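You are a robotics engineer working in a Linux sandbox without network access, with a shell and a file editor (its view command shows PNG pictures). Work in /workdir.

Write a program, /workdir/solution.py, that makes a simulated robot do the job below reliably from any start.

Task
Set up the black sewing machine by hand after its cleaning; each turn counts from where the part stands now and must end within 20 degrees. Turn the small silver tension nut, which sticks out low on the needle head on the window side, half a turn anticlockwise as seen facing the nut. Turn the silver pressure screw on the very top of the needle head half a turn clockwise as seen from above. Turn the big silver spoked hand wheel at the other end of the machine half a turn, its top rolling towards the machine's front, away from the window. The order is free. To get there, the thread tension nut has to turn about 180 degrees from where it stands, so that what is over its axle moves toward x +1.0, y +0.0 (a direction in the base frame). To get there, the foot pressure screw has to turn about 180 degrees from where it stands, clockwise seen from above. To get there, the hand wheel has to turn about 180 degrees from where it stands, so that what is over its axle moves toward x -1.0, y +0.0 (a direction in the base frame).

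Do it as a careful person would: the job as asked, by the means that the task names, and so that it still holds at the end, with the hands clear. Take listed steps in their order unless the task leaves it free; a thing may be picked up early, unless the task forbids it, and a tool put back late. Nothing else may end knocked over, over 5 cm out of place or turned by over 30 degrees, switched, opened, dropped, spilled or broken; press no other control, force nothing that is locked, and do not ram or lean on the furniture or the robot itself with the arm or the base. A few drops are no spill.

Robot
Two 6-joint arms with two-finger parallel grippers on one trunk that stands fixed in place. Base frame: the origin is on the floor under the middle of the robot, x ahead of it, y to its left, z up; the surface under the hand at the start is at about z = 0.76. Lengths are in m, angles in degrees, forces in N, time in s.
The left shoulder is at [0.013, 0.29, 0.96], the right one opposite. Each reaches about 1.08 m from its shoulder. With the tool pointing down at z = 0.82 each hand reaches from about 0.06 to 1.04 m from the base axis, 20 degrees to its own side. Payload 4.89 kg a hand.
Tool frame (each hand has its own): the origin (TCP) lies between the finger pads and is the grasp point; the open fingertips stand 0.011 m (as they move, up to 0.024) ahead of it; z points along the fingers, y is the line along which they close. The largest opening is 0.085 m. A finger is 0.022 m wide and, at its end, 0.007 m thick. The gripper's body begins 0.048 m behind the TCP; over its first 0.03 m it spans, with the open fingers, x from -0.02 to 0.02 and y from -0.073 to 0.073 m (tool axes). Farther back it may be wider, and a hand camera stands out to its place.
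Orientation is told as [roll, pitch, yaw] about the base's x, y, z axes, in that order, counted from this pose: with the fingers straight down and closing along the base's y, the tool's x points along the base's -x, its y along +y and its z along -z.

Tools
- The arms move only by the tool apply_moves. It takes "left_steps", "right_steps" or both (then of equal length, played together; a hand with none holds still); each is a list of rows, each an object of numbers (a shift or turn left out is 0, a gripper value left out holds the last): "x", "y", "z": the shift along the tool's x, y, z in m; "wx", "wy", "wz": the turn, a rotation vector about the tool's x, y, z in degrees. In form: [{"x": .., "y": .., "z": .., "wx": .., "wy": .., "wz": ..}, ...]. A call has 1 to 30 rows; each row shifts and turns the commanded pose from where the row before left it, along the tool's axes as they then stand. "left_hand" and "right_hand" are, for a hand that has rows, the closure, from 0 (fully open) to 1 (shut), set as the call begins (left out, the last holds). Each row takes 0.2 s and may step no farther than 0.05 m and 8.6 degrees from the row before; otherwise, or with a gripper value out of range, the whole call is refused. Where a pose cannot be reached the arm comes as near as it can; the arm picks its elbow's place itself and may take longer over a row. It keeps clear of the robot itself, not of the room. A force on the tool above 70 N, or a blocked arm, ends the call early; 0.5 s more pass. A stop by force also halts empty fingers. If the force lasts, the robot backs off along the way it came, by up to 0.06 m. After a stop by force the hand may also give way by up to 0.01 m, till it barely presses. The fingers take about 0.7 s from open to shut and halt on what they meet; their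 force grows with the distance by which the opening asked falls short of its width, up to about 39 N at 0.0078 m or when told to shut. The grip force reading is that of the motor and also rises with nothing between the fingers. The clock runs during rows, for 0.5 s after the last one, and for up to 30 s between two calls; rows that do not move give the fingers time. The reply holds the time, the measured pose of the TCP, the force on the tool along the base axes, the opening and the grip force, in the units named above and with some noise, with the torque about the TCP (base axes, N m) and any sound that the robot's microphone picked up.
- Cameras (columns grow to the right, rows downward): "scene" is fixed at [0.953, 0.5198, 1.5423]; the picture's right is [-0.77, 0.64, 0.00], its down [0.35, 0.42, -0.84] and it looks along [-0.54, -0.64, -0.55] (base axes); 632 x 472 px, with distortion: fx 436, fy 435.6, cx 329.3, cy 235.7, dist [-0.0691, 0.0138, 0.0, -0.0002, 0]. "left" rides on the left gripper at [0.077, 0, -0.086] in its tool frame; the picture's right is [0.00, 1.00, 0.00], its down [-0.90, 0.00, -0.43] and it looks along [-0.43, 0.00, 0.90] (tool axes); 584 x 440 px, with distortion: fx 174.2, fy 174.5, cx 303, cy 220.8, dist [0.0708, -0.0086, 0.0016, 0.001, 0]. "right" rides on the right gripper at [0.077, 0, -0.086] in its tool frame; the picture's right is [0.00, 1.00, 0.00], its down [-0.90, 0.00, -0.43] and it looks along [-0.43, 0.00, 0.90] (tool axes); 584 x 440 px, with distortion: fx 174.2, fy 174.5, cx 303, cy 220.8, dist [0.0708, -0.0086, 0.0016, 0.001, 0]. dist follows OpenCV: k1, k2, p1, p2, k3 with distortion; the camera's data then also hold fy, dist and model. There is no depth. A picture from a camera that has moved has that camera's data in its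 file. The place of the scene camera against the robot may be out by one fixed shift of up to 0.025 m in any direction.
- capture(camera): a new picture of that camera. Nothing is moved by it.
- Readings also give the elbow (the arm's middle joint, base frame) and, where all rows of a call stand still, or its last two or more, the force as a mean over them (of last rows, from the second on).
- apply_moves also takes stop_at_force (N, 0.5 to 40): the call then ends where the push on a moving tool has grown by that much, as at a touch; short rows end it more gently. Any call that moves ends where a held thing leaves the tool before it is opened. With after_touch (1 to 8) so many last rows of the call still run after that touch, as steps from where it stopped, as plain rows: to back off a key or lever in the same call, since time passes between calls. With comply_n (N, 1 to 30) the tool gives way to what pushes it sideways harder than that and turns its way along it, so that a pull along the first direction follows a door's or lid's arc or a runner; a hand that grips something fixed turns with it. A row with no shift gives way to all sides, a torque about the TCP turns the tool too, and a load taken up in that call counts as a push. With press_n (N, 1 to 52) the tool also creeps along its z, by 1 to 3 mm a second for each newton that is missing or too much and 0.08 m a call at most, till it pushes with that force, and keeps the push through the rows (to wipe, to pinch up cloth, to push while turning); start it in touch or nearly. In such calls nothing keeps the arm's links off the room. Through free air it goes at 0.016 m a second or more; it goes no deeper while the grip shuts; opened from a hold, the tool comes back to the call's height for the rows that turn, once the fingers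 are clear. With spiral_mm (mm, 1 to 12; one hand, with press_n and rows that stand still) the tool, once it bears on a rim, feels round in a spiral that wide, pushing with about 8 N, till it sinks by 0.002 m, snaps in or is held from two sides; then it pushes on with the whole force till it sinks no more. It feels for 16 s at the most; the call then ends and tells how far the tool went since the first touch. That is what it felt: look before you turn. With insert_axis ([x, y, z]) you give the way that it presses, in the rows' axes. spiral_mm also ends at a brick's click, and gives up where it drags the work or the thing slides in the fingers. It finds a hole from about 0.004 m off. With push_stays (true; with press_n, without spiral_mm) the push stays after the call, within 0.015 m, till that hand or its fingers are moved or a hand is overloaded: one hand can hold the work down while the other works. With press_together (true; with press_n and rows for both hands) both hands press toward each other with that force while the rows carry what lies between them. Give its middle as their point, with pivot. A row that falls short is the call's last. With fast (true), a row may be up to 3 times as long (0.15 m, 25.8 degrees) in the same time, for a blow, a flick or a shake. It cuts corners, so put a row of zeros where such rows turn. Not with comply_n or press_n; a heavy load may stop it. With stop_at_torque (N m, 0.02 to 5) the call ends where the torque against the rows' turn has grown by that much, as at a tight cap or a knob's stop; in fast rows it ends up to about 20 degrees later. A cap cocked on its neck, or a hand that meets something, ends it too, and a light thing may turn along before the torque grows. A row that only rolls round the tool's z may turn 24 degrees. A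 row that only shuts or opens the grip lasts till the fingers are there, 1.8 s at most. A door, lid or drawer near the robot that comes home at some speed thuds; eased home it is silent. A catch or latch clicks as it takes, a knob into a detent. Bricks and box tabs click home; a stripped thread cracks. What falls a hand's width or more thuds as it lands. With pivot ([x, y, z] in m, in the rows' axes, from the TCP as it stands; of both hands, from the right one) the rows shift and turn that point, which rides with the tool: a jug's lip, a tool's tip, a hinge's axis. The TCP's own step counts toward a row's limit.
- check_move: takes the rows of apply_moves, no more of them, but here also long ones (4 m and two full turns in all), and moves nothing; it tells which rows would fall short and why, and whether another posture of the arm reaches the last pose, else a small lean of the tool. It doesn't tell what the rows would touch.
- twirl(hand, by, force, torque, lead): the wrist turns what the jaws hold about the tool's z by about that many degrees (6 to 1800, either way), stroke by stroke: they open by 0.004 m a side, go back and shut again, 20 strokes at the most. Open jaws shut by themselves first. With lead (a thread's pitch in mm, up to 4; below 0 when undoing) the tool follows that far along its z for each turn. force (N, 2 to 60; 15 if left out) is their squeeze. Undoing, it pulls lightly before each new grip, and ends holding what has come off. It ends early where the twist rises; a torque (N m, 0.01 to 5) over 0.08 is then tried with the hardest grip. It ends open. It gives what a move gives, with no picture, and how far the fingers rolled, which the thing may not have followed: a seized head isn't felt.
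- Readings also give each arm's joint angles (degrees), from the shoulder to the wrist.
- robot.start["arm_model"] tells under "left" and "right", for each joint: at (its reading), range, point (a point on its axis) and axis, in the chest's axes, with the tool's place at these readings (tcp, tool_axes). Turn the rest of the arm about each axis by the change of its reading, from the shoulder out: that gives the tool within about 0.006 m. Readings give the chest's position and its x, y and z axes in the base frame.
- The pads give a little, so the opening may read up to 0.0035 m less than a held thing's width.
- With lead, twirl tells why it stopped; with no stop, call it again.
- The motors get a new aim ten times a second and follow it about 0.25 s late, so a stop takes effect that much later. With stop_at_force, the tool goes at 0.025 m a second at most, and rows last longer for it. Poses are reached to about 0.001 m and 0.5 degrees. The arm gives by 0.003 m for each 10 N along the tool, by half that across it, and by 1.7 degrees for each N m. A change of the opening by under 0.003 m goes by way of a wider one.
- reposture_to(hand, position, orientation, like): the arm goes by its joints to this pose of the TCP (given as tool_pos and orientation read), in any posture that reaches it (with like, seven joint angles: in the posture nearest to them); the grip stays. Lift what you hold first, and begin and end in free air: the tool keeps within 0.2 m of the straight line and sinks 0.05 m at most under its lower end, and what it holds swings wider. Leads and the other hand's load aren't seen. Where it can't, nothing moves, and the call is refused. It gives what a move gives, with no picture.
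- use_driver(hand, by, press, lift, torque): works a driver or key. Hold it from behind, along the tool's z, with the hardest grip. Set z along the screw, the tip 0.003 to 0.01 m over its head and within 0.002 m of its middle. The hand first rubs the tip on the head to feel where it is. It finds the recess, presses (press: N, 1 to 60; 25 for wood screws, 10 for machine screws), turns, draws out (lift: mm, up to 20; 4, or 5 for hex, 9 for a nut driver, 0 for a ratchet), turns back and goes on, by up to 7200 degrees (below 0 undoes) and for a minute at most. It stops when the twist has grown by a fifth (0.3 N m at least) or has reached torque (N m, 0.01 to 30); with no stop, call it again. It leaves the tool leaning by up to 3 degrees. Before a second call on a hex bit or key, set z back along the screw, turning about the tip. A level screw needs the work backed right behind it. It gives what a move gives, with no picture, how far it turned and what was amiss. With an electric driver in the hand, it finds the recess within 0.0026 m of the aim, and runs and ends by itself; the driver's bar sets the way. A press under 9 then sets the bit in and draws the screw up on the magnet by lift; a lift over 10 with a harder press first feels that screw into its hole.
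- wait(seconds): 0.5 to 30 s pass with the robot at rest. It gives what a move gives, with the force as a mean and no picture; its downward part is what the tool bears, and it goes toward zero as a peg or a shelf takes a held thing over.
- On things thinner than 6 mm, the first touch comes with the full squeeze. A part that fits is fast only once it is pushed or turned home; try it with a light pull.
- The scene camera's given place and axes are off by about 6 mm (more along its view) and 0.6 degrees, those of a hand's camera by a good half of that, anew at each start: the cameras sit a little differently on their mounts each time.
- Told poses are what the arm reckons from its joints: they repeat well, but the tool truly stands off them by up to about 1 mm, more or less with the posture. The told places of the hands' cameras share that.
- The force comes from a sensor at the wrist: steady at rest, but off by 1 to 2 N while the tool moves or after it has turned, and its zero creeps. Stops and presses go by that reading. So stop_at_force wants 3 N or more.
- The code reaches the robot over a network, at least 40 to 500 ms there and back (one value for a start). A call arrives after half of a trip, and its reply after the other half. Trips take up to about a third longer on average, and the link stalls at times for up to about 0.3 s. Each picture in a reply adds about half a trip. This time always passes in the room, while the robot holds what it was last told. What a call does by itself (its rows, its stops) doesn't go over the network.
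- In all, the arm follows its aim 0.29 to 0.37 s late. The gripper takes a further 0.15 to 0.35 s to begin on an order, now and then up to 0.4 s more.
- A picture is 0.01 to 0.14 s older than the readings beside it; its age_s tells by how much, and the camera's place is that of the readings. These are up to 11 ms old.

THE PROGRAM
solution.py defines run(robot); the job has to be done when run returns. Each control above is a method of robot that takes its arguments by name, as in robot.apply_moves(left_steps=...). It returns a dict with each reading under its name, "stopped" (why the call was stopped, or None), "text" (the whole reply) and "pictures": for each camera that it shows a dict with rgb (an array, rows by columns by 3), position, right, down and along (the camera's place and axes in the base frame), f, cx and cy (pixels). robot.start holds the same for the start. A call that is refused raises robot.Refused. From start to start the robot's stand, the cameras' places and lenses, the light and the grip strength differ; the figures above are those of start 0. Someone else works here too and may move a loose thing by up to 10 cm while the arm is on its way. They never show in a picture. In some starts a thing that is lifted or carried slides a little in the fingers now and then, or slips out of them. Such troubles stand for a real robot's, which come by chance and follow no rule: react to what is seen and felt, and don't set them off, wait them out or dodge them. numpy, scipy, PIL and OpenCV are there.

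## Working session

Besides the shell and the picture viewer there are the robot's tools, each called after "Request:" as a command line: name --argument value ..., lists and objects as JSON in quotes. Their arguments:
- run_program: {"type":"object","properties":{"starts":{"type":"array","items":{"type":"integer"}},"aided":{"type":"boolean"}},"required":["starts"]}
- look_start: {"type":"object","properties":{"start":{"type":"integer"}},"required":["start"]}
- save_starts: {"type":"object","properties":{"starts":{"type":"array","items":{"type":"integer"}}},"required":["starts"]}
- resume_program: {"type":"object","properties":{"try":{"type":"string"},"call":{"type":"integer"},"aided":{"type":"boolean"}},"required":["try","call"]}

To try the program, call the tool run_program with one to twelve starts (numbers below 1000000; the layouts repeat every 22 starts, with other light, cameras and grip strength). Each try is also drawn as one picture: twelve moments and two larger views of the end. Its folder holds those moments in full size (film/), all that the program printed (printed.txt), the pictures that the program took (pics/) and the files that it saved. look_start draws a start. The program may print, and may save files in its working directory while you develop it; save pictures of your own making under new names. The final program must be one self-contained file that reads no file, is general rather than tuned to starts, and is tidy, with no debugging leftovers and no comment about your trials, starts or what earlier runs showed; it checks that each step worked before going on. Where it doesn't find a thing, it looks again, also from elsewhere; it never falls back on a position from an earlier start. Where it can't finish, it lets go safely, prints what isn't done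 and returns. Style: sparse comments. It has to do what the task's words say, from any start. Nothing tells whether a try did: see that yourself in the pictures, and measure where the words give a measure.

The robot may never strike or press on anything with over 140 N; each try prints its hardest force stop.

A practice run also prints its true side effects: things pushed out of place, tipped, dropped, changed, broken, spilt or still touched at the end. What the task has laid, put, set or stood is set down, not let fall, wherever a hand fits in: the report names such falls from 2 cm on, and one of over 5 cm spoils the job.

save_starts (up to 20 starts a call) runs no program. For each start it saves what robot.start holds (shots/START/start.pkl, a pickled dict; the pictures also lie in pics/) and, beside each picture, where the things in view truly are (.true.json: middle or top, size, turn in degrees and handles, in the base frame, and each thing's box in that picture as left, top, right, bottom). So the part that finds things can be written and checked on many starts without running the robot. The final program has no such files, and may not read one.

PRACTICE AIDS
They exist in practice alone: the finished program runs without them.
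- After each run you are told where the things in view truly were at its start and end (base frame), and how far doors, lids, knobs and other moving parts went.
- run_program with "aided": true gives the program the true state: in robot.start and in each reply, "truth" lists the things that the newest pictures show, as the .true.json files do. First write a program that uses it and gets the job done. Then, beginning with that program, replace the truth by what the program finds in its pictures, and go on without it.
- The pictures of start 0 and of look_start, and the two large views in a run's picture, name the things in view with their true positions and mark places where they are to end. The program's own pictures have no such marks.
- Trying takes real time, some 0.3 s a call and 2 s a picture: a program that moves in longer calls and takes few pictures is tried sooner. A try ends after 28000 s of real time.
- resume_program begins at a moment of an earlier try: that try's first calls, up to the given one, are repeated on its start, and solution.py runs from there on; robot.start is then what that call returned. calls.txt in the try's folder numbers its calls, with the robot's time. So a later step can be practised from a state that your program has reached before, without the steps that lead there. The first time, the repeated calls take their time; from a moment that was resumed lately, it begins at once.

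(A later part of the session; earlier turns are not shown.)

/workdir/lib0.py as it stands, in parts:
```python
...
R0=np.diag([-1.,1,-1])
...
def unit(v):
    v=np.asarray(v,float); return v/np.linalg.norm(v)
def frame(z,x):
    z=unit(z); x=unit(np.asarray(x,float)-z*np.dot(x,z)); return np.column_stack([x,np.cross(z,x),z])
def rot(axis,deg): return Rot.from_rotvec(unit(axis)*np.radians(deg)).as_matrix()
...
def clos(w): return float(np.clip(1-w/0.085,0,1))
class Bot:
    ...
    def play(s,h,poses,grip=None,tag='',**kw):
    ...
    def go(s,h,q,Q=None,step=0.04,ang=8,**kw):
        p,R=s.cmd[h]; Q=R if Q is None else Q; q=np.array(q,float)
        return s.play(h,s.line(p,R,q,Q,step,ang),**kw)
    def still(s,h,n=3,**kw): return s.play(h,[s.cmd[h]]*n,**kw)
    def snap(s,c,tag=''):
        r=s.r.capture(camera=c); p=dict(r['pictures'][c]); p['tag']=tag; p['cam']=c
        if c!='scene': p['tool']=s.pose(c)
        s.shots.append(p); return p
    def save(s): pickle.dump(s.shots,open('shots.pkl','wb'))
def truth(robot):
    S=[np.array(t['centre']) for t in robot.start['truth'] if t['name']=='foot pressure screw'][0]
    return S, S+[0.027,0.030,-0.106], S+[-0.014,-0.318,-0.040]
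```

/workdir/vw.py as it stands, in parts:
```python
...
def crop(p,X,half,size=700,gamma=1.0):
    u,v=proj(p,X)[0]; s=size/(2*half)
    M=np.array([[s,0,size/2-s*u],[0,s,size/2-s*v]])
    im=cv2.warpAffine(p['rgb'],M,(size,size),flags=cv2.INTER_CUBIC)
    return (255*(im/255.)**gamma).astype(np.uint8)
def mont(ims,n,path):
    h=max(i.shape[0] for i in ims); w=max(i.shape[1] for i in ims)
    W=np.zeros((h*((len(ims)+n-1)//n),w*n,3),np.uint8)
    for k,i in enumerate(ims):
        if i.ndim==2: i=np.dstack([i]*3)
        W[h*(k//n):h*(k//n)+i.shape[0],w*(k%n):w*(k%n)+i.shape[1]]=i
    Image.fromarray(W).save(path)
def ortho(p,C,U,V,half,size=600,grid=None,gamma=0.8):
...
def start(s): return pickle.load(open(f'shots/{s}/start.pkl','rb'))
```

```bash
cd /workdir; cat lib0.py > solution.py; cat >> solution.py <<'E'
def run(robot):
    b=Bot(robot)
    S=np.array([0.664,0.061,1.025]); N=np.array([0.691,0.091,0.912])
    h='left'
    for depth in (0.005,0.003):
      for seq in ((10,5,0,-5,-10,-15),(20,25,30,35,40,45)):
        b.go(h,S+[0,0,0.03],rot(Z,15)@R0,grip=clos(0.022))
        b.go(h,S+[0,0,0.024-depth],stop_at_force=3,step=0.002,tag='in')
        b.still(h,5,grip=1,tag='grip'); 
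        if seq[0]==10: b.snap(h)
        for yaw in seq:
            b.go(h,b.cmd[h][0],rot(Z,yaw)@R0,tag=f'yaw{yaw}')
            if np.linalg.norm(b.last['left_force'])>12: break
        if seq[0]==20: b.go(h,b.cmd[h][0],rot(Z,15)@R0)
        else: b.go(h,b.cmd[h][0],rot(Z,0)@R0)
        b.still(h,3,grip=clos(0.022),tag='open')
        b.go(h,S+[0,0,0.04]); b.snap(h)
        print([t['now'] for t in robot.capture(camera='scene')['truth'] if 'screw' in t['name']])
    b.go(h,S+[0,0,0.07]); 
    b.go(h,S+[0.0,0.06,0.07],R0,grip=0)
    b.go(h,S+[0.0,0.06,0.02],frame(-Y-0.3*Z,Z))
    b.go(h,S+[0.0,0.035,-0.05],frame(-Y-0.3*Z,Z),stop_at_force=4); b.snap(h)
    b.go(h,S+[0.0,0.045,-0.075],frame(-Y-0.1*Z,Z),stop_at_force=4); b.snap(h)
    b.save()
E
```

```text
(no output)
```

Request:
resume_program --try "runs/006_start37" --call 38 --aided true

```text
start 37: the program ran to its end; ended at 151 s after 65 calls; force stops 0; side effects: none; picture: runs/009_start37/film.png
truly, at the start (base frame, m): thread tension nut middle [0.691, 0.091, 0.912], turned to 0.0 degrees (shut 0.0, open 240.0); foot pressure screw middle [0.664, 0.061, 1.018], turned to 0.0 degrees (shut 0.0, open 240.0); hand wheel middle [0.65, -0.253, 0.978], turned to 0.0 degrees (shut 0.0, open 360.0); bobbin winder middle [0.632, -0.217, 1.026], slid to -0.0 (shut 0.0, open 0.006); red thread spool middle [0.651, -0.16, 1.033], turned -90.0 degrees; winder spindle shaft middle [0.65, -0.23, 1.036], turned to 0.0 degrees (shut 0.0, open 360.0); clutch knob middle [0.65, -0.268, 0.978], turned to 0.0 degrees (shut 0.0, open 70.0); stitch length lever middle [0.599, -0.171, 0.908], slid to 0.027 (shut 0.0, open 0.041)
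truly, at the end (base frame, m): thread tension nut middle [0.691, 0.091, 0.912], turned to 0.0 degrees (shut 0.0, open 240.0); foot pressure screw middle [0.664, 0.061, 1.018], turned to 41.0 degrees (shut 0.0, open 240.0); hand wheel middle [0.65, -0.253, 0.978], turned to 179.8 degrees (shut 0.0, open 360.0); take-up lever middle [0.673, 0.064, 0.949], slid to 0.0378 (shut -0.001, open 0.04); needle bar middle [0.647, 0.06, 0.928], slid to 0.027 (shut -0.001, open 0.028); presser foot middle [0.662, 0.06, 0.902], slid to 0.0086 (shut 0.0, open 0.011); presser foot lever middle [0.716, 0.057, 0.946], turned to 68.1 degrees (shut 0.0, open 70.0); slide plate middle [0.644, 0.113, 0.827], slid to 0.0 (shut 0.0, open 0.058); feed dog middle [0.647, 0.06, 0.825], slid to 0.0 (shut -0.003, open 0.005); sewing machine middle [0.663, -0.097, 0.913], turned to -0.0 degrees (shut 0.0, open 48.0); sewing machine base middle [0.655, -0.076, 0.792], turned -90.0 degrees; red thread spool middle [0.651, -0.16, 1.033], turned -90.0 degrees; stitch length lever middle [0.599, -0.171, 0.908], slid to 0.0267 (shut 0.0, open 0.041); bed latch middle [0.554, -0.179, 0.83], turned to 0.0 degrees (shut 0.0, open 90.0); bobbin winder middle [0.632, -0.217, 1.026], slid to -0.0 (shut 0.0, open 0.006); winder spindle shaft middle [0.65, -0.23, 1.036], turned to -0.0 degrees (shut 0.0, open 360.0)
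truly, parts that move: thread tension nut turns from 0 (shut) to 240 (open) degrees: 0 at the start, 0 to 0 on the way, 0 at the end; foot pressure screw turns from 0 (shut) to 240 (open) degrees: 0 at the start, 0 to 75.7 on the way, 41 at the end; hand wheel turns from 0 (shut) to 360 (open) degrees: 0 at the start, 0 to 179.8 on the way, 179.8 at the end; bobbin winder slides from 0 (shut) to 6 (open) mm: -0 at the start, -0 to -0 on the way, -0 at the end; winder spindle shaft turns from 0 (shut) to 360 (open) degrees: 0 at the start, 0 to 0 on the way, -0 at the end; clutch knob turns from 0 (shut) to 70 (open) degrees: 0 at the start, 0 to 0 on the way, 0 at the end; stitch length lever slides from 0 (shut) to 41 (open) mm: 27 at the start, 26.7 to 27 on the way, 26.7 at the end; presser foot lever turns from 0 (shut) to 70 (open) degrees: 68.3 at the start, 68.1 to 68.3 on the way, 68.1 at the end
[0.6641 0.0608 1.0456] e [ 0.1 -0.2 -0.4] [ 0.5  0.2 -0.1] J [20, 28, 0, 68, 96, 90, 35] F [0.2, -0.5, -0.6] T [0.07, 0.03, 0.01] w 0.0224 0.1
 125.5 l grip [0.6642 0.0603 1.0457] e [ 0.2 -0.7 -0.3] [ 0.4  0.2 -0.1] J [20, 28, 0, 68, 96, 90, 35] F [0.6, -2.7, -0.4] T [-0.11, -0.02, -0.01] w 0.0177 40.9
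 126.6 l yaw20 [0.6642 0.0604 1.0456] e [ 0.2 -0.6 -0.4] [ 0.2  0.3 -0. ] J [20, 28, 0, 68, 96, 90, 40] F [0.3, -4.0, -0.7] T [-0.02, -0.01, -0.03] w 0.0177 40.3
 127.6 l yaw25 [0.6642 0.0605 1.0456] e [ 0.2 -0.5 -0.4] [ 0.1  0.4 -0.1] J [20, 28, 0, 68, 96, 90, 45] F [-0.1, -3.6, -0.4] T [0.06, 0.03, -0.04] w 0.0177 41.0
 128.7 l yaw30 [0.6641 0.0606 1.0456] e [ 0.1 -0.4 -0.4] [ 0.2  0.3 -0.1] J [20, 28, 0, 68, 96, 90, 50] F [-0.3, -3.5, -0.6] T [-0.16, -0.12, -0.03] w 0.0177 41.2
 129.8 l yaw35 [0.6641 0.0606 1.0456] e [ 0.1 -0.4 -0.4] [ 0.2  0.3 -0.1] J [20, 28, 0, 68, 96, 90, 55] F [-0.5, -2.0, -0.8] T [-0.19, 0.0, -0.04] w 0.0177 40.3
 130.9 l yaw40 [0.6641 0.0607 1.0456] e [ 0.1 -0.3 -0.4] [ 0.2  0.2 -1.3] J [20, 28, 0, 68, 96, 90, 58] F [0.0, -2.1, -0.6] T [-0.25, -0.25, -0.72] w 0.0177 40.8
 131.9 l yaw45 [0.6641 0.0607 1.0456] e [ 0.1 -0.3 -0.4] [ 0.1  0.1 -4.8] J [20, 28, 0, 68, 97, 90, 60] F [-0.5, -1.9, -0.5] T [-0.08, -0.08, -2.6] w 0.0177 40.8
 133.6 l  [0.6642 0.0605 1.0456] e [ 0.2 -0.5 -0.4] [ 0.  -0.   0.3] J [20, 28, 0, 69, 97, 90, 35] F [-0.5, -5.1, -1.1] T [0.14, 0.06, 0.0] w 0.0177 40.5
 136.3 l open [0.6642 0.0605 1.0456] e [ 0.2 -0.5 -0.4] [ 0.  -0.   0.2] J [20, 28, 0, 69, 97, 90, 35] F [-0.3, -0.7, -1.0] T [0.1, -0.05, -0.01] w 0.022 0.0
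 137.3 l  [0.6644 0.0615 1.0645] e [ 0.4  0.5 -0.5] [ 0.  -0.   0.2] J [20, 28, 0, 66, 94, 90, 35] F [0.0, -0.3, -1.4] T [0.05, 0.01, -0.04] w 0.022 0.1
[41.0]
 138.9 l  [0.6646 0.0605 1.0952] e [ 0.6 -0.5  0.2] [ 0.3 -0.   0.2] J [20, 28, 0, 62, 90, 90, 35] F [-0.2, -0.4, -0.8] T [0.08, -0.03, -0.04] w 0.022 0.1
 140.9 l  [0.6638 0.121  1.0955] e [-0.2  0.   0.5] [ 0.2  0.1 -0. ] J [15, 24, 0, 68, 92, 90, 15] F [0.2, -1.5, -0.7] T [0.21, 0.03, 0.01] w 0.0847 0.1
 144.6 l  [0.6642 0.121  1.0456] e [0.2 0.  0.6] [0.2 0.2 0.2] J [-6, 22, 0, 99, 101, 18, 70] F [4.0, 2.2, 1.2] T [-0.01, 0.16, -0.75] w 0.0847 0.0
 148.4 l  [0.6641 0.0963 0.9753] e [0.1 0.3 0.3] [0.2 0.1 0.1] J [-4, 29, 0, 103, 119, 17, 77] F [-0.5, 0.5, 0.0] T [-0.04, -0.02, 0.07] w 0.0847 0.0
 150.7 l  [0.6641 0.1071 0.9506] e [0.1 1.1 0.6] [0.3 0.3 0.2] J [-6, 34, 0, 100, 90, 8, 46] F [0.8, -0.9, 0.5] T [0.08, 0.03, -0.14] w 0.0847 0.0
```

```bash
cd /workdir; cut -c1-200 $(ls -d runs/* | tail -1)/printed.txt | sed 's/J \[[^]]*\]//'
```

```text
  69.7 l  [0.6642 0.061  1.0546] e [ 0.2  0.  -0.4] [0.5 0.1 0.2]  F [-0.2, -3.7, 0.3] T [0.52, 0.07, 0.06] w 0.0224 0.0
  71.8 l in [0.6643 0.0611 1.0436] e [ 0.3  0.1 -0.4] [0.5 0.2 0.2]  F [0.3, -0.5, 0.0] T [0.06, 0.03, 0.0] w 0.0224 0.0
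  74.0 l grip [0.6643 0.0603 1.0435] e [ 0.3 -0.7 -0.5] [0.4 0.1 0.6]  F [0.7, -3.0, 0.4] T [0.01, -0.01, 0.25] w 0.0173 40.3
  75.3 l yaw10 [0.6636 0.0604 1.0438] e [-0.4 -0.6 -0.2] [0.3 0.2 0.9]  F [-2.3, -3.4, -0.2] T [0.11, 0.01, 0.49] w 0.0181 40.5
  76.4 l yaw5 [0.6631 0.0608 1.0438] e [-0.9 -0.2 -0.2] [0.3 0.4 0.9]  F [-5.0, -2.6, 0.4] T [0.18, 0.07, 0.48] w 0.0188 40.4
  77.5 l yaw0 [0.6622 0.0614 1.0435] e [-1.8  0.4 -0.5] [0.2 0.2 0.8]  F [-6.0, -2.7, -0.2] T [0.37, 0.08, 0.44] w 0.0196 40.4
  78.5 l yaw-5 [0.6613 0.0619 1.0437] e [-2.7  0.9 -0.3] [0.4 0.6 0.8]  F [-9.9, 1.1, 0.6] T [0.19, 0.22, 0.43] w 0.0203 40.5
  79.6 l yaw-10 [0.6606 0.0626 1.0436] e [-3.4  1.6 -0.4] [0.5 0.7 1.1]  F [-10.7, 1.3, 1.1] T [0.29, 0.17, 0.55] w 0.0213 40.9
  80.6 l yaw-15 [0.6599 0.0633 1.0435] e [-4.1  2.3 -0.5] [0.7 0.8 1.2]  F [-14.0, 4.2, 1.8] T [0.41, 0.35, 0.51] w 0.022 41.2
  81.9 l  [0.6623 0.0615 1.0435] e [-1.7  0.5 -0.5] [0.4 0.4 0.7]  F [-7.4, 0.0, 0.9] T [0.08, 0.15, 0.4] w 0.0196 40.6
  83.8 l open [0.6624 0.0614 1.0435] e [-1.6  0.4 -0.5] [0.4 0.5 0.7]  F [-0.2, -0.9, -0.1] T [0.14, -0.05, 0.02] w 0.0224 0.1
  84.8 l  [0.6643 0.0611 1.0644] e [ 0.3  0.1 -0.6] [0.3 0.  0.2]  F [-0.4, -0.9, -0.4] T [0.14, -0.06, -0.01] w 0.0224 0.0
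[29.2]
  86.6 l  [0.6645 0.0608 1.055 ] e [ 0.5 -0.2  0. ] [ 0.3  0.1 -0.1]  F [-0.2, 0.2, 0.0] T [-0.02, -0.04, 0.01] w 0.0224 0.1
  88.7 l in [0.6645 0.0608 1.0439] e [ 0.5 -0.2 -0.1] [ 0.3  0.1 -0.1]  F [0.5, -0.6, 0.6] T [0.07, 0.07, 0.0] w 0.0224 0.0
  91.1 l grip [0.6646 0.0606 1.0439] e [ 0.6 -0.4 -0.1] [0.2 0.1 0.4]  F [0.9, -1.2, 0.2] T [-0.15, -0.02, 0.29] w 0.0173 40.6
  92.2 l yaw20 [0.6646 0.0606 1.0439] e [ 0.6 -0.4 -0.1] [0.2 0.1 0. ]  F [-0.5, -3.1, 0.9] T [0.03, 0.05, -0.01] w 0.0173 41.1
  93.3 l yaw25 [0.6646 0.0607 1.0439] e [ 0.6 -0.3 -0.1] [ 0.2  0.1 -0.1]  F [-0.4, 0.4, -0.1] T [-0.18, -0.12, -0.03] w 0.0173 40.8
  94.3 l yaw30 [0.6646 0.0608 1.0439] e [ 0.6 -0.2 -0.1] [0.2 0.1 0.1]  F [0.1, 1.1, 0.3] T [-0.05, 0.08, -0.05] w 0.0173 40.4
  95.4 l yaw35 [0.6645 0.0609 1.0439] e [ 0.5 -0.1 -0.1] [ 0.1  0.1 -0.3]  F [0.1, 0.9, 0.7] T [0.01, 0.12, -0.2] w 0.0173 41.0
  96.4 l yaw40 [0.6641 0.0607 1.044 ] e [ 0.1 -0.3  0. ] [ 0.   0.1 -2.2]  F [-2.2, 1.8, 0.1] T [-0.29, -0.21, -1.14] w 0.0173 40.7
  97.5 l yaw45 [0.664  0.0607 1.044 ] e [ 0.  -0.3  0. ] [-0.   0.  -5.7]  F [0.1, -0.9, -0.1] T [-0.32, 0.05, -3.5] w 0.0173 40.4
  99.1 l  [0.6642 0.0605 1.044 ] e [ 0.2 -0.5  0. ] [0.  0.2 1. ]  F [-1.6, -4.9, -0.4] T [-0.17, 0.05, 0.28] w 0.0173 40.7
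 101.8 l open [0.6643 0.0605 1.0441] e [ 0.3 -0.5  0.1] [0.  0.2 1.4]  F [-0.1, 0.0, -0.4] T [0.0, -0.04, -0.02] w 0.022 0.0
 102.9 l  [0.6643 0.0612 1.065 ] e [0.3 0.2 0. ] [0.4 0.1 0.1]  F [0.1, -0.3, -0.4] T [0.03, 0.01, -0.02] w 0.022 0.1
[24.9]
 104.5 l  [0.6645 0.0611 1.0551] e [0.5 0.1 0.1] [0.3 0.1 0.1]  F [-0.2, -0.4, -0.4] T [0.04, -0.06, 0.0] w 0.022 0.1
 106.3 l in [0.6641 0.061  1.0459] e [ 0.1  0.  -0.1] [0.3 0.1 0.1]  F [0.1, 0.4, 0.5] T [-0.04, 0.03, 0.02] w 0.022 0.0
 108.6 l grip [0.6644 0.0605 1.0457] e [ 0.4 -0.5 -0.3] [0.2 0.1 0.1]  F [0.2, -2.4, 0.3] T [-0.25, -0.11, 0.0] w 0.0173 40.4
 109.9 l yaw10 [0.6641 0.0604 1.0457] e [ 0.1 -0.6 -0.3] [ 0.3 -0.   0.9]  F [-1.0, -4.0, 0.8] T [0.1, 0.03, 0.47] w 0.0177 40.9
 111.0 l yaw5 [0.6637 0.0608 1.0463] e [-0.3 -0.2  0.3] [ 0.4 -0.1  0.9]  F [-1.9, -4.1, 0.3] T [0.18, 0.04, 0.48] w 0.0184 40.6
 112.0 l yaw0 [0.6635 0.0612 1.0465] e [-0.5  0.2  0.5] [0.5 0.2 0.9]  F [-4.2, -0.8, 3.4] T [0.22, -0.01, 0.53] w 0.0188 41.0
 113.1 l yaw-5 [0.6626 0.0613 1.0467] e [-1.4  0.3  0.7] [0.7 0.2 1. ]  F [-5.0, 0.0, 3.0] T [0.18, 0.04, 0.52] w 0.0199 40.9
 114.2 l yaw-10 [0.662  0.062  1.0465] e [-2.   1.   0.5] [0.6 0.2 0.9]  F [-8.4, 1.0, 2.8] T [0.38, 0.17, 0.52] w 0.0207 41.2
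 115.2 l yaw-15 [0.6614 0.0627 1.0466] e [-2.6  1.7  0.6] [0.7 0.6 1. ]  F [-9.5, 2.1, 3.8] T [0.53, 0.1, 0.44] w 0.0213 40.8
 116.5 l  [0.6634 0.061  1.0466] e [-0.6  0.   0.6] [0.5 0.1 0.7]  F [-2.4, -2.1, 2.5] T [0.25, 0.06, 0.43] w 0.0188 41.3
 118.4 l open [0.6635 0.0609 1.0466] e [-0.5 -0.1  0.6] [0.5 0.1 0.8]  F [-0.5, -0.3, 0.3] T [0.02, -0.05, 0.01] w 0.0224 0.0
 119.4 l  [0.6643 0.0606 1.0653] e [ 0.3 -0.4  0.3] [0.5 0.1 0.3]  F [0.0, -1.3, -0.2] T [0.18, 0.01, -0.02] w 0.0224 0.0
[40.3]
 121.2 l  [0.6646 0.0607 1.0551] e [ 0.6 -0.3  0.1] [ 0.5  0.2 -0.1]  F [0.1, 0.8, 0.7] T [-0.11, 0.02, 0.0] w 0.0224 0.1
 123.0 l in [0.6641 0.0608 1.0456] e [ 0.1 -0.2 -0.4] [ 0.5  0.2 -0.1]  F [0.2, -0.5, -0.6] T [0.07, 0.03, 0.01] w 0.0224 0.1
 125.5 l grip [0.6642 0.0603 1.0457] e [ 0.2 -0.7 -0.3] [ 0.4  0.2 -0.1]  F [0.6, -2.7, -0.4] T [-0.11, -0.02, -0.01] w 0.0177 40.9
 126.6 l yaw20 [0.6642 0.0604 1.0456] e [ 0.2 -0.6 -0.4] [ 0.2  0.3 -0. ]  F [0.3, -4.0, -0.7] T [-0.02, -0.01, -0.03] w 0.0177 40.3
 127.6 l yaw25 [0.6642 0.0605 1.0456] e [ 0.2 -0.5 -0.4] [ 0.1  0.4 -0.1]  F [-0.1, -3.6, -0.4] T [0.06, 0.03, -0.04] w 0.0177 41.0
 128.7 l yaw30 [0.6641 0.0606 1.0456] e [ 0.1 -0.4 -0.4] [ 0.2  0.3 -0.1]  F [-0.3, -3.5, -0.6] T [-0.16, -0.12, -0.03] w 0.0177 41.2
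 129.8 l yaw35 [0.6641 0.0606 1.0456] e [ 0.1 -0.4 -0.4] [ 0.2  0.3 -0.1]  F [-0.5, -2.0, -0.8] T [-0.19, 0.0, -0.04] w 0.0177 40.3
 130.9 l yaw40 [0.6641 0.0607 1.0456] e [ 0.1 -0.3 -0.4] [ 0.2  0.2 -1.3]  F [0.0, -2.1, -0.6] T [-0.25, -0.25, -0.72] w 0.0177 40.8
 131.9 l yaw45 [0.6641 0.0607 1.0456] e [ 0.1 -0.3 -0.4] [ 0.1  0.1 -4.8]  F [-0.5, -1.9, -0.5] T [-0.08, -0.08, -2.6] w 0.0177 40.8
 133.6 l  [0.6642 0.0605 1.0456] e [ 0.2 -0.5 -0.4] [ 0.  -0.   0.3]  F [-0.5, -5.1, -1.1] T [0.14, 0.06, 0.0] w 0.0177 40.5
 136.3 l open [0.6642 0.0605 1.0456] e [ 0.2 -0.5 -0.4] [ 0.  -0.   0.2]  F [-0.3, -0.7, -1.0] T [0.1, -0.05, -0.01] w 0.022 0.0
 137.3 l  [0.6644 0.0615 1.0645] e [ 0.4  0.5 -0.5] [ 0.  -0.   0.2]  F [0.0, -0.3, -1.4] T [0.05, 0.01, -0.04] w 0.022 0.1
[41.0]
 138.9 l  [0.6646 0.0605 1.0952] e [ 0.6 -0.5  0.2] [ 0.3 -0.   0.2]  F [-0.2, -0.4, -0.8] T [0.08, -0.03, -0.04] w 0.022 0.1
 140.9 l  [0.6638 0.121  1.0955] e [-0.2  0.   0.5] [ 0.2  0.1 -0. ]  F [0.2, -1.5, -0.7] T [0.21, 0.03, 0.01] w 0.0847 0.1
 144.6 l  [0.6642 0.121  1.0456] e [0.2 0.  0.6] [0.2 0.2 0.2]  F [4.0, 2.2, 1.2] T [-0.01, 0.16, -0.75] w 0.0847 0.0
 148.4 l  [0.6641 0.0963 0.9753] e [0.1 0.3 0.3] [0.2 0.1 0.1]  F [-0.5, 0.5, 0.0] T [-0.04, -0.02, 0.07] w 0.0847 0.0
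 150.7 l  [0.6641 0.1071 0.9506] e [0.1 1.1 0.6] [0.3 0.3 0.2]  F [0.8, -0.9, 0.5] T [0.08, 0.03, -0.14] w 0.0847 0.0
```

```bash
cd /workdir; python3 -c "
from vw import *
S=pickle.load(open('runs/009_start37/shots.pkl','rb'))
Sc=np.array([0.664,0.061,1.025]);X=[1,0,0];Y=[0,1,0];Z=[0,0,1];mZ=[0,0,-1];mY=[0,-1,0]
mont([crop(S[0],Sc,45,500),crop(S[1],Sc,45,500),crop(S[2],Sc,45,500),crop(S[5],Sc,45,500),ortho(S[6],Sc,X,mZ,.03,500,.005),ortho(S[7],Sc,X,mZ,.03,500,.005)],3,'pics/a.png')
"
cat lib0.py > solution.py; cat >> solution.py <<'E'
def run(robot):
    b=Bot(robot)
    S=np.array([0.664,0.061,1.025]); N=np.array([0.691,0.091,0.912])
    h='left'
    def yaw(): return b.last['left_orientation'][2]
    def now(): return [t['now'] for t in robot.capture(camera='scene')['truth'] if 'screw' in t['name']]
    b.go(h,S+[0,0,0.03],rot(Z,25)@R0,grip=clos(0.0225))
    b.go(h,S+[0,0,0.024-0.005],stop_at_force=3,step=0.002,tag='in')
    tot=0
    for k in range(12):
        b.go(h,b.cmd[h][0],rot(Z,32.5)@R0,stop_at_torque=0.2,tag='back')
        b.still(h,1,grip=1,tag='grip'); a=yaw()
        b.go(h,b.cmd[h][0],rot(Z,17.5)@R0,stop_at_torque=0.2,tag='turn',ang=4); tot+=a-yaw()
        b.still(h,1,grip=clos(0.0225),tag='open')
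        print('   total',tot,now() if k%3==2 or k==0 else '')
    b.go(h,S+[0,0,0.07]); 
E
```

```text
(no output)
```

View /workdir/pics/a.png

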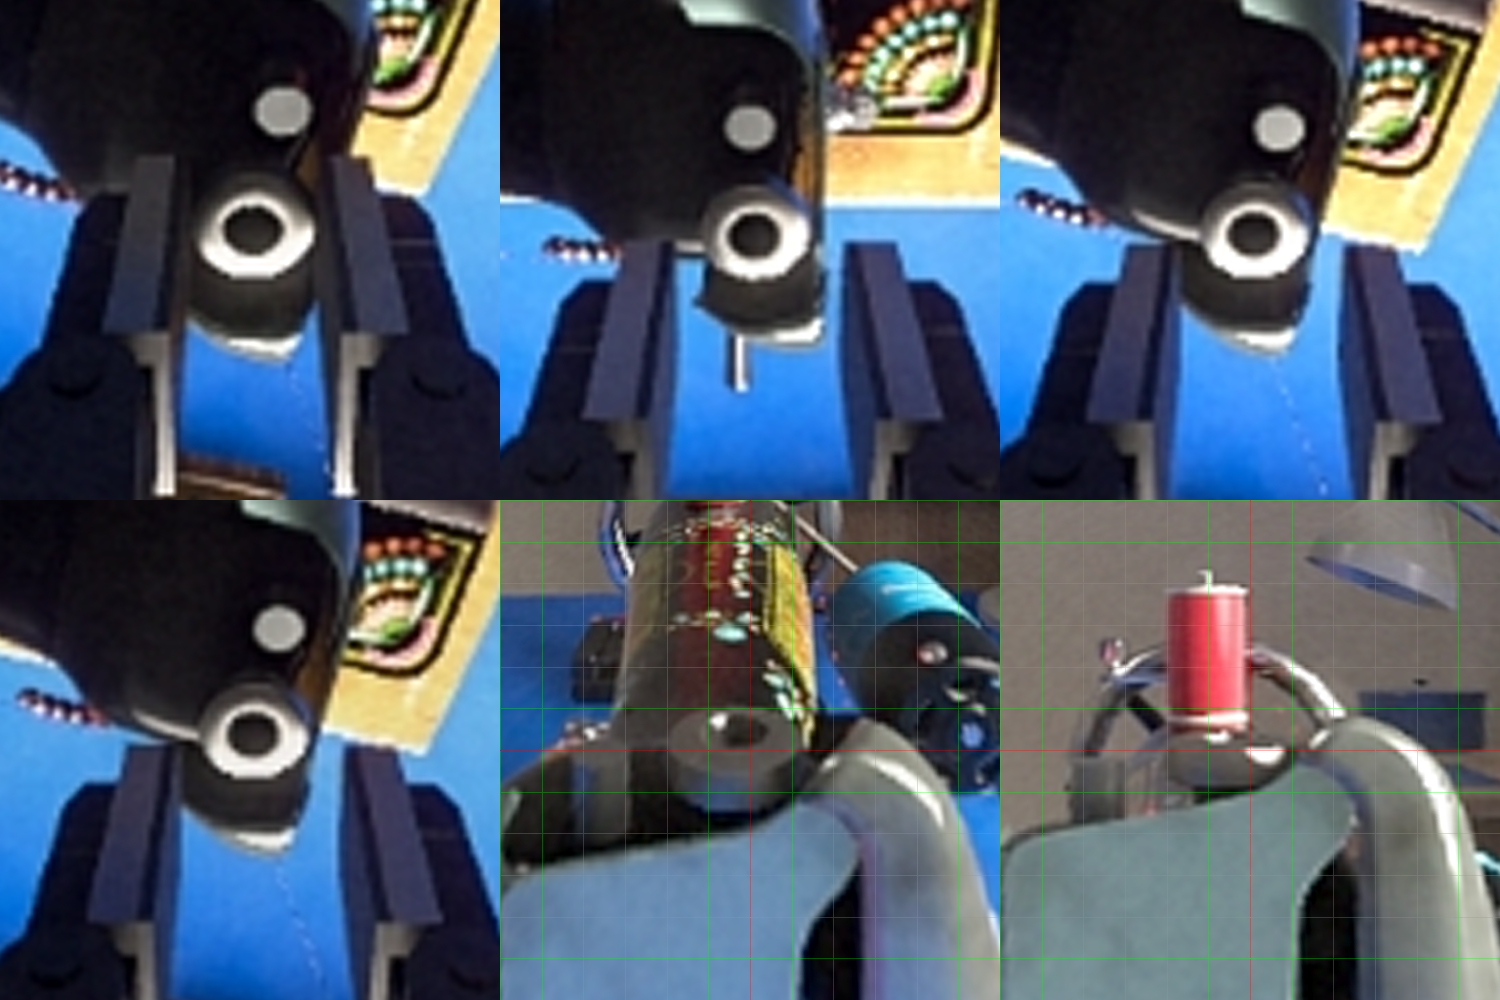

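Request:
resume_program --try "runs/006_start37" --call 38 --aided true

```text
start 37: the program ran to its end; ended at 147 s after 56 calls; force stops 0; side effects: none; picture: runs/010_start37/film.png
truly, at the start (base frame, m): thread tension nut middle [0.691, 0.091, 0.912], turned to 0.0 degrees (shut 0.0, open 240.0); foot pressure screw middle [0.664, 0.061, 1.018], turned to 0.0 degrees (shut 0.0, open 240.0); hand wheel middle [0.65, -0.253, 0.978], turned to 0.0 degrees (shut 0.0, open 360.0); bobbin winder middle [0.632, -0.217, 1.026], slid to -0.0 (shut 0.0, open 0.006); red thread spool middle [0.651, -0.16, 1.033], turned -90.0 degrees; winder spindle shaft middle [0.65, -0.23, 1.036], turned to 0.0 degrees (shut 0.0, open 360.0); clutch knob middle [0.65, -0.268, 0.978], turned to 0.0 degrees (shut 0.0, open 70.0); stitch length lever middle [0.599, -0.171, 0.908], slid to 0.027 (shut 0.0, open 0.041)
truly, at the end (base frame, m): thread tension nut middle [0.691, 0.091, 0.912], turned to 0.0 degrees (shut 0.0, open 240.0); foot pressure screw middle [0.664, 0.061, 1.018], turned to 181.7 degrees (shut 0.0, open 240.0); hand wheel middle [0.65, -0.253, 0.978], turned to 179.8 degrees (shut 0.0, open 360.0); presser foot lever middle [0.716, 0.057, 0.946], turned to 67.5 degrees (shut 0.0, open 70.0); needle bar middle [0.647, 0.06, 0.928], slid to 0.027 (shut -0.001, open 0.028); presser foot middle [0.662, 0.06, 0.902], slid to 0.0085 (shut 0.0, open 0.011); red thread spool middle [0.651, -0.16, 1.033], turned -90.0 degrees; sewing machine middle [0.663, -0.097, 0.913], turned to -0.0 degrees (shut 0.0, open 48.0); slide plate middle [0.644, 0.113, 0.827], slid to 0.0 (shut 0.0, open 0.058); bobbin winder middle [0.632, -0.217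, 1.026], slid to -0.0 (shut 0.0, open 0.006); winder spindle shaft middle [0.65, -0.23, 1.036], turned to -0.0 degrees (shut 0.0, open 360.0); stitch length lever middle [0.599, -0.171, 0.908], slid to 0.0267 (shut 0.0, open 0.041); motor pulley middle [0.728, -0.24, 0.934], turned to 606.7 degrees (shut 0.0, open 360.0); sewing machine base middle [0.655, -0.076, 0.792], turned -90.0 degrees; clutch knob middle [0.65, -0.268, 0.978], turned to 0.0 degrees (shut 0.0, open 70.0); bed latch middle [0.554, -0.179, 0.83], turned to 0.0 degrees (shut 0.0, open 90.0)
truly, parts that move: thread tension nut turns from 0 (shut) to 240 (open) degrees: 0 at the start, 0 to 0 on the way, 0 at the end; foot pressure screw turns from 0 (shut) to 240 (open) degrees: 0 at the start, 0 to 181.7 on the way, 181.7 at the end; hand wheel turns from 0 (shut) to 360 (open) degrees: 0 at the start, 0 to 179.8 on the way, 179.8 at the end; bobbin winder slides from 0 (shut) to 6 (open) mm: -0 at the start, -0 to -0 on the way, -0 at the end; winder spindle shaft turns from 0 (shut) to 360 (open) degrees: 0 at the start, 0 to 0 on the way, -0 at the end; clutch knob turns from 0 (shut) to 70 (open) degrees: 0 at the start, 0 to 0 on the way, 0 at the end; stitch length lever slides from 0 (shut) to 41 (open) mm: 27 at the start, 26.7 to 27 on the way, 26.7 at the end; presser foot lever turns from 0 (shut) to 70 (open) degrees: 68.3 at the start, 67.5 to 68.4 on the way, 67.5 at the end
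 52] F [0.8, -0.2, 0.2] T [-0.13, 0.09, -0.01] w 0.0173 40.7
 125.5 l turn [0.6643 0.0604 1.0441] e [ 0.3 -0.6  0.1] [ 0.2 -0.   0. ] J [20, 28, 0, 69, 97, 90, 37] F [-0.7, -3.6, 0.4] T [-0.08, -0.18, 0.03] w 0.0173 40.7
 126.9 l open [0.6645 0.061  1.0441] e [0.5 0.  0.1] [ 0.2 -0.   0. ] J [20, 28, 0, 69, 97, 90, 37] F [-0.2, -0.7, 0.4] T [0.1, -0.01, 0.02] w 0.0232 0.1
   total 135.3 [136.3]
 128.4 l back [0.6645 0.061  1.0441] e [0.5 0.  0.1] [0.2 0.  0.1] J [20, 28, 0, 69, 97, 90, 52] F [-0.4, 0.7, 0.0] T [-0.09, -0.09, -0.01] w 0.0232 0.0
 129.9 l grip [0.6646 0.0609 1.0441] e [ 0.6 -0.1  0.1] [ 0.1 -0.   0.2] J [20, 28, 0, 69, 97, 90, 52] F [-0.1, 0.6, 0.1] T [-0.3, -0.12, 0.0] w 0.0177 41.1
 131.6 l turn [0.6648 0.0607 1.0441] e [ 0.8 -0.3  0.1] [ 0.1 -0.1 -0.1] J [20, 28, 0, 69, 97, 90, 37] F [-0.4, -1.8, 1.4] T [0.31, 0.05, 0.01] w 0.0177 40.3
 133.1 l open [0.6648 0.0607 1.0441] e [ 0.8 -0.3  0.1] [ 0.1 -0.1 -0.1] J [20, 28, 0, 69, 97, 90, 37] F [-0.5, -0.9, 0.4] T [0.14, -0.04, 0.0] w 0.0232 0.1
   total 150.60000000000002 
 134.3 l back [0.6648 0.0606 1.0441] e [ 0.8 -0.4  0.1] [ 0.1 -0.   0.2] J [20, 28, 0, 69, 97, 90, 52] F [0.4, 0.6, 0.1] T [-0.11, 0.05, -0.01] w 0.0232 0.1
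 136.0 l grip [0.664  0.0606 1.0443] e [ 0.  -0.4  0.3] [ 0.1 -0.1  0.1] J [20, 28, 0, 69, 97, 90, 52] F [-0.2, -0.5, 0.6] T [0.0, 0.11, -0.03] w 0.0177 41.2
 137.6 l turn [0.6642 0.0605 1.0443] e [ 0.2 -0.5  0.3] [-0.1  0.2  0.1] J [20, 28, 0, 69, 97, 90, 37] F [-0.7, -3.5, 0.1] T [-0.03, 0.07, 0.03] w 0.0177 40.7
 139.3 l open [0.6645 0.0617 1.0443] e [0.5 0.7 0.3] [0.5 0.2 0. ] J [20, 28, 0, 68, 97, 90, 37] F [0.1, -1.3, 0.0] T [0.18, 0.03, 0.02] w 0.022 0.2
   total 165.60000000000002 
 140.6 l back [0.6645 0.0617 1.0443] e [0.5 0.7 0.3] [0.4 0.3 0.1] J [20, 28, 0, 68, 96, 90, 52] F [0.4, 1.1, -0.2] T [-0.17, 0.05, -0.01] w 0.022 0.1
 142.2 l grip [0.6648 0.0612 1.0444] e [0.8 0.2 0.4] [0.3 0.2 0.1] J [20, 28, 0, 68, 96, 90, 52] F [1.9, -0.8, 0.4] T [-0.11, 0.17, -0.02] w 0.0173 40.8
 143.9 l turn [0.6649 0.0605 1.0442] e [ 0.9 -0.5  0.2] [0.4 0.2 0.1] J [20, 28, 0, 68, 97, 90, 37] F [0.3, -1.3, 1.3] T [0.22, 0.08, 0.05] w 0.0173 40.5
 145.8 l open [0.6641 0.0608 1.0441] e [ 0.1 -0.2  0.1] [0.4 0.2 0.1] J [20, 28, 0, 68, 97, 90, 37] F [0.1, -0.7, 0.4] T [0.12, 0.02, 0.03] w 0.0228 0.0
   total 180.60000000000002 [181.7]
 147.3 l  [0.6642 0.0607 1.0951] e [ 0.2 -0.3  0.1] [0.3 0.1 0.1] J [20, 28, 0, 62, 90, 90, 37] F [-0.2, -1.0, -0.1] T [0.14, 0.0, 0.0] w 0.0232 0.0
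```

```bash
cd /workdir; cut -c1-200 $(ls -d runs/* | tail -1)/printed.txt | sed 's/J \[[^]]*\]//' | head -40
```

```text
  69.5 l  [0.6648 0.0608 1.0545] e [ 0.8 -0.2 -0.5] [ 0.4 -0.1  0.1]  F [0.1, -2.9, 0.0] T [0.41, 0.08, 0.05] w 0.0228 0.0
  71.6 l in [0.6647 0.0609 1.0442] e [ 0.7 -0.1  0.2] [ 0.4 -0.1  0.2]  F [0.0, -0.5, 0.1] T [0.07, -0.02, 0.01] w 0.0228 0.0
  72.6 l back [0.6647 0.0609 1.0442] e [ 0.7 -0.1  0.2] [ 0.4 -0.   0.1]  F [-0.4, 0.6, 0.0] T [-0.09, -0.08, -0.01] w 0.0228 0.0
  74.3 l grip [0.6647 0.061  1.0442] e [0.7 0.  0.2] [ 0.4 -0.   0.1]  F [-0.3, 0.8, 0.6] T [-0.03, 0.08, -0.02] w 0.0177 40.7
  76.0 l turn [0.6649 0.0607 1.0442] e [ 0.9 -0.3  0.2] [ 0.3 -0.1  0.3]  F [-0.4, -0.7, 0.6] T [0.08, 0.04, 0.04] w 0.0177 41.2
  77.4 l open [0.6649 0.0607 1.0443] e [ 0.9 -0.3  0.3] [ 0.3 -0.1  0.3]  F [-0.1, -0.4, -0.1] T [0.07, 0.01, 0.02] w 0.022 0.0
   total 14.8 [15.0]
  79.1 l back [0.6649 0.0607 1.0443] e [ 0.9 -0.3  0.3] [ 0.4 -0.   0.1]  F [0.2, 0.3, -0.1] T [-0.06, 0.01, 0.0] w 0.022 0.1
  80.7 l grip [0.6642 0.0606 1.0445] e [ 0.2 -0.4  0.5] [ 0.4 -0.   0.2]  F [-0.6, -0.6, 1.4] T [0.01, 0.1, -0.04] w 0.0177 41.1
  82.4 l turn [0.6642 0.0605 1.0445] e [ 0.2 -0.5  0.5] [0.2 0.1 0. ]  F [-0.4, -4.0, -0.2] T [0.14, 0.09, 0.03] w 0.0177 40.8
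  83.8 l open [0.6643 0.0613 1.0444] e [0.3 0.3 0.4] [0.2 0.1 0. ]  F [0.2, -0.8, -0.6] T [0.1, 0.03, 0.01] w 0.0232 0.1
   total 30.000000000000004 
  85.1 l back [0.6643 0.0613 1.0445] e [0.3 0.3 0.5] [0.2 0.1 0.2]  F [0.1, 0.9, -0.1] T [-0.13, 0.03, 0.0] w 0.0232 0.0
  86.5 l grip [0.6646 0.0609 1.0445] e [ 0.6 -0.1  0.5] [0.1 0.1 0.2]  F [1.5, -1.1, 0.1] T [-0.06, 0.04, -0.01] w 0.0173 40.5
  88.2 l turn [0.6648 0.0607 1.0443] e [ 0.8 -0.3  0.3] [0.1 0.1 0.1]  F [-0.1, -1.5, 0.2] T [0.01, -0.05, 0.01] w 0.0173 40.6
  90.2 l open [0.6648 0.0607 1.0443] e [ 0.8 -0.3  0.3] [0.1 0.1 0.1]  F [-0.2, -1.0, 0.2] T [0.14, -0.01, 0.01] w 0.0228 0.1
   total 45.10000000000001 [45.4]
  91.7 l back [0.6648 0.0607 1.0444] e [ 0.8 -0.3  0.4] [0.  0.1 0.1]  F [0.2, 1.4, -0.3] T [-0.19, 0.01, -0.03] w 0.0232 0.0
  93.2 l grip [0.664  0.0605 1.0445] e [ 0.  -0.5  0.5] [-0.  -0.   0.1]  F [1.0, -1.2, 0.3] T [0.06, 0.04, -0.02] w 0.0177 41.1
  94.8 l turn [0.6642 0.0604 1.0445] e [ 0.2 -0.6  0.5] [0.  0.3 0.1]  F [-0.6, -3.3, 2.4] T [0.02, -0.02, 0.05] w 0.0177 40.5
  96.7 l open [0.6642 0.0604 1.0445] e [ 0.2 -0.6  0.5] [0.  0.3 0.1]  F [0.0, -0.7, -0.1] T [0.11, 0.01, 0.04] w 0.022 0.1
   total 60.10000000000001 
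  97.9 l back [0.6643 0.0612 1.044 ] e [0.3 0.2 0. ] [0.4 0.4 0.2]  F [-0.1, 0.9, 0.1] T [-0.13, -0.01, -0.02] w 0.022 0.1
  99.6 l grip [0.6644 0.0609 1.044 ] e [ 0.4 -0.1  0. ] [0.4 0.4 0.2]  F [1.1, -0.4, 0.0] T [-0.28, -0.12, -0.03] w 0.0177 40.5
 101.3 l turn [0.6646 0.0605 1.044 ] e [ 0.6 -0.5  0. ] [0.4 0.2 0.1]  F [-0.4, -3.6, -0.4] T [0.01, -0.1, 0.03] w 0.0177 40.7
 102.7 l open [0.6647 0.0609 1.044 ] e [ 0.7 -0.1  0. ] [ 0.3  0.3 -0. ]  F [0.0, -0.4, -0.5] T [0.05, 0.0, 0.02] w 0.0232 0.1
   total 75.20000000000002 
 104.0 l back [0.6647 0.0609 1.044 ] e [ 0.7 -0.1  0. ] [ 0.2  0.4 -0. ]  F [0.0, 0.8, -0.1] T [-0.09, -0.01, -0.01] w 0.0232 0.1
 105.4 l grip [0.6647 0.0609 1.044 ] e [ 0.7 -0.1  0. ] [ 0.2  0.4 -0. ]  F [-0.4, 0.9, -0.2] T [-0.22, -0.11, -0.03] w 0.0173 40.1
 107.1 l turn [0.6648 0.0606 1.044 ] e [ 0.8 -0.4  0. ] [0.3 0.3 0.1]  F [0.0, -1.6, 0.3] T [0.29, 0.03, 0.04] w 0.0173 40.4
 108.8 l open [0.6648 0.0606 1.044 ] e [ 0.8 -0.4  0. ] [0.3 0.3 0.1]  F [-0.3, -0.9, 0.2] T [0.14, -0.03, 0.02] w 0.0228 0.0
   total 90.10000000000002 [90.8]
 110.3 l back [0.6648 0.0606 1.044 ] e [ 0.8 -0.4  0. ] [0.2 0.4 0.1]  F [-0.2, 0.8, -0.2] T [-0.12, -0.03, -0.02] w 0.0232 0.1
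 111.9 l grip [0.6647 0.0608 1.0441] e [ 0.7 -0.2  0.1] [0.3 0.4 0.1]  F [0.2, 1.0, -0.5] T [-0.27, -0.1, -0.02] w 0.0177 40.6
 113.6 l turn [0.6646 0.0606 1.0441] e [ 0.6 -0.4  0.1] [0.4 0.  0.1]  F [0.1, -0.5, 0.3] T [-0.11, 0.02, 0.02] w 0.0177 41.3
 115.0 l open [0.6649 0.0614 1.0441] e [0.9 0.4 0.1] [ 0.3 -0.   0.1]  F [-0.5, -0.5, 0.3] T [0.07, -0.05, 0.01] w 0.022 0.1
   total 105.10000000000002 
 116.3 l back [0.6648 0.0612 1.0441] e [0.8 0.2 0.1] [0.4 0.1 0.1]  F [0.5, 0.2, -0.5] T [-0.08, 0.09, -0.01] w 0.022 0.6
 117.8 l grip [0.6649 0.0609 1.0442] e [ 0.9 -0.1  0.2] [0.3 0.2 0.1]  F [0.6, -0.8, 0.2] T [-0.05, 0.14, -0.01] w 0.0177 40.8
 119.4 l turn [0.6649 0.0606 1.0442] e [ 0.9 -0.4  0.2] [ 0.3 -0.  -0.1]  F [3.5, -2.9, 0.2] T [0.08, -0.05, 0.01] w 0.0177 41.0
```

```bash
cd /workdir; cat lib0.py > solution.py; cat >> solution.py <<'E'
def run(robot):
    b=Bot(robot)
    S,N,W=truth(robot); S=S+[0,0,0.007]
    rng=np.random.default_rng(int(robot.start['left_tool_pos'][0]*1e4))
    e=lambda: rng.uniform(-0.004,0.004,3)
    b.shots.append(dict(tag='truth',S=S,N=N,W=W,start=robot.start['pictures']))
    h='right'
    def wp(th,back=0.0):
        t=np.radians(th); u=np.array([np.cos(t),0,np.sin(t)])
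        return W+0.0564*u+Y*(0.0055-0.024-back), frame(Y,[np.sin(t),0,-np.cos(t)])
    b.go(h,W+[0.05,0.0,0.22]+e(),R0); b.snap(h,'over')
    b.go(h,W+[0,-0.08,0.16],rot(Z,-90)@R0)
    P=W+[0,-0.065,0]+e()
    b.go(h,P,frame(Y,Z)); b.snap(h,'w')
    b.go(h,P,frame(Y,-X),ang=8); b.snap(h,'w')
    b.go(h,P,frame(Y,Z)); b.go(h,P,frame(Y,X)); b.snap(h,'w')
    b.go(h,*wp(104.5,0.03),grip=clos(0.03))
    b.go(h,*wp(104.5),stop_at_force=5,tag='in')
    b.still(h,1,grip=1,tag='grip')
    b.play(h,[wp(104.5+6*i) for i in range(1,31)],tag='arc')
    b.still(h,1,grip=clos(0.03),tag='open')
    b.go(h,*wp(284.5,0.04),tag='out')
    b.go(h,P,frame(Y,Z),grip=0); b.snap(h,'w2')
    b.go(h,W+[0,-0.08,0.16],rot(Z,-90)@R0)
    b.go(h,[0.4,-0.3,1.27],R0)
    h='left'
    b.go(h,S+[0.05,0.0,0.18]+e(),R0); b.snap(h,'over')
    P=S+[0,0,0.05]+e()
    for yaw in (115,25,-65):
        b.go(h,P,rot(Z,yaw)@R0); b.snap(h,'s')
    for yaw in (-65,25,115):
        R=rot(Z,yaw)@R0
        b.go(h,P-0.06*R[:,0],R); b.snap(h,'st')
    b.go(h,S+[0.027,0.13,0.05],rot(Z,90)@R0)
    b.go(h,N+[0,0.10,0.04]+e(),rot(Z,90)@R0); b.snap(h,'nt')
    z=unit(-Y-np.tan(np.radians(3))*Z)
    P=N-z*0.04+e()/2
    b.go(h,N-z*0.09,frame(z,Z))
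    b.go(h,P,frame(z,Z)); b.snap(h,'n')
    b.go(h,P,frame(z,X)); b.snap(h,'n')
    b.go(h,P,frame(z,Z)); b.go(h,P,frame(z,-X)); b.snap(h,'n')
    b.save()
E
```

```text
(no output)
```

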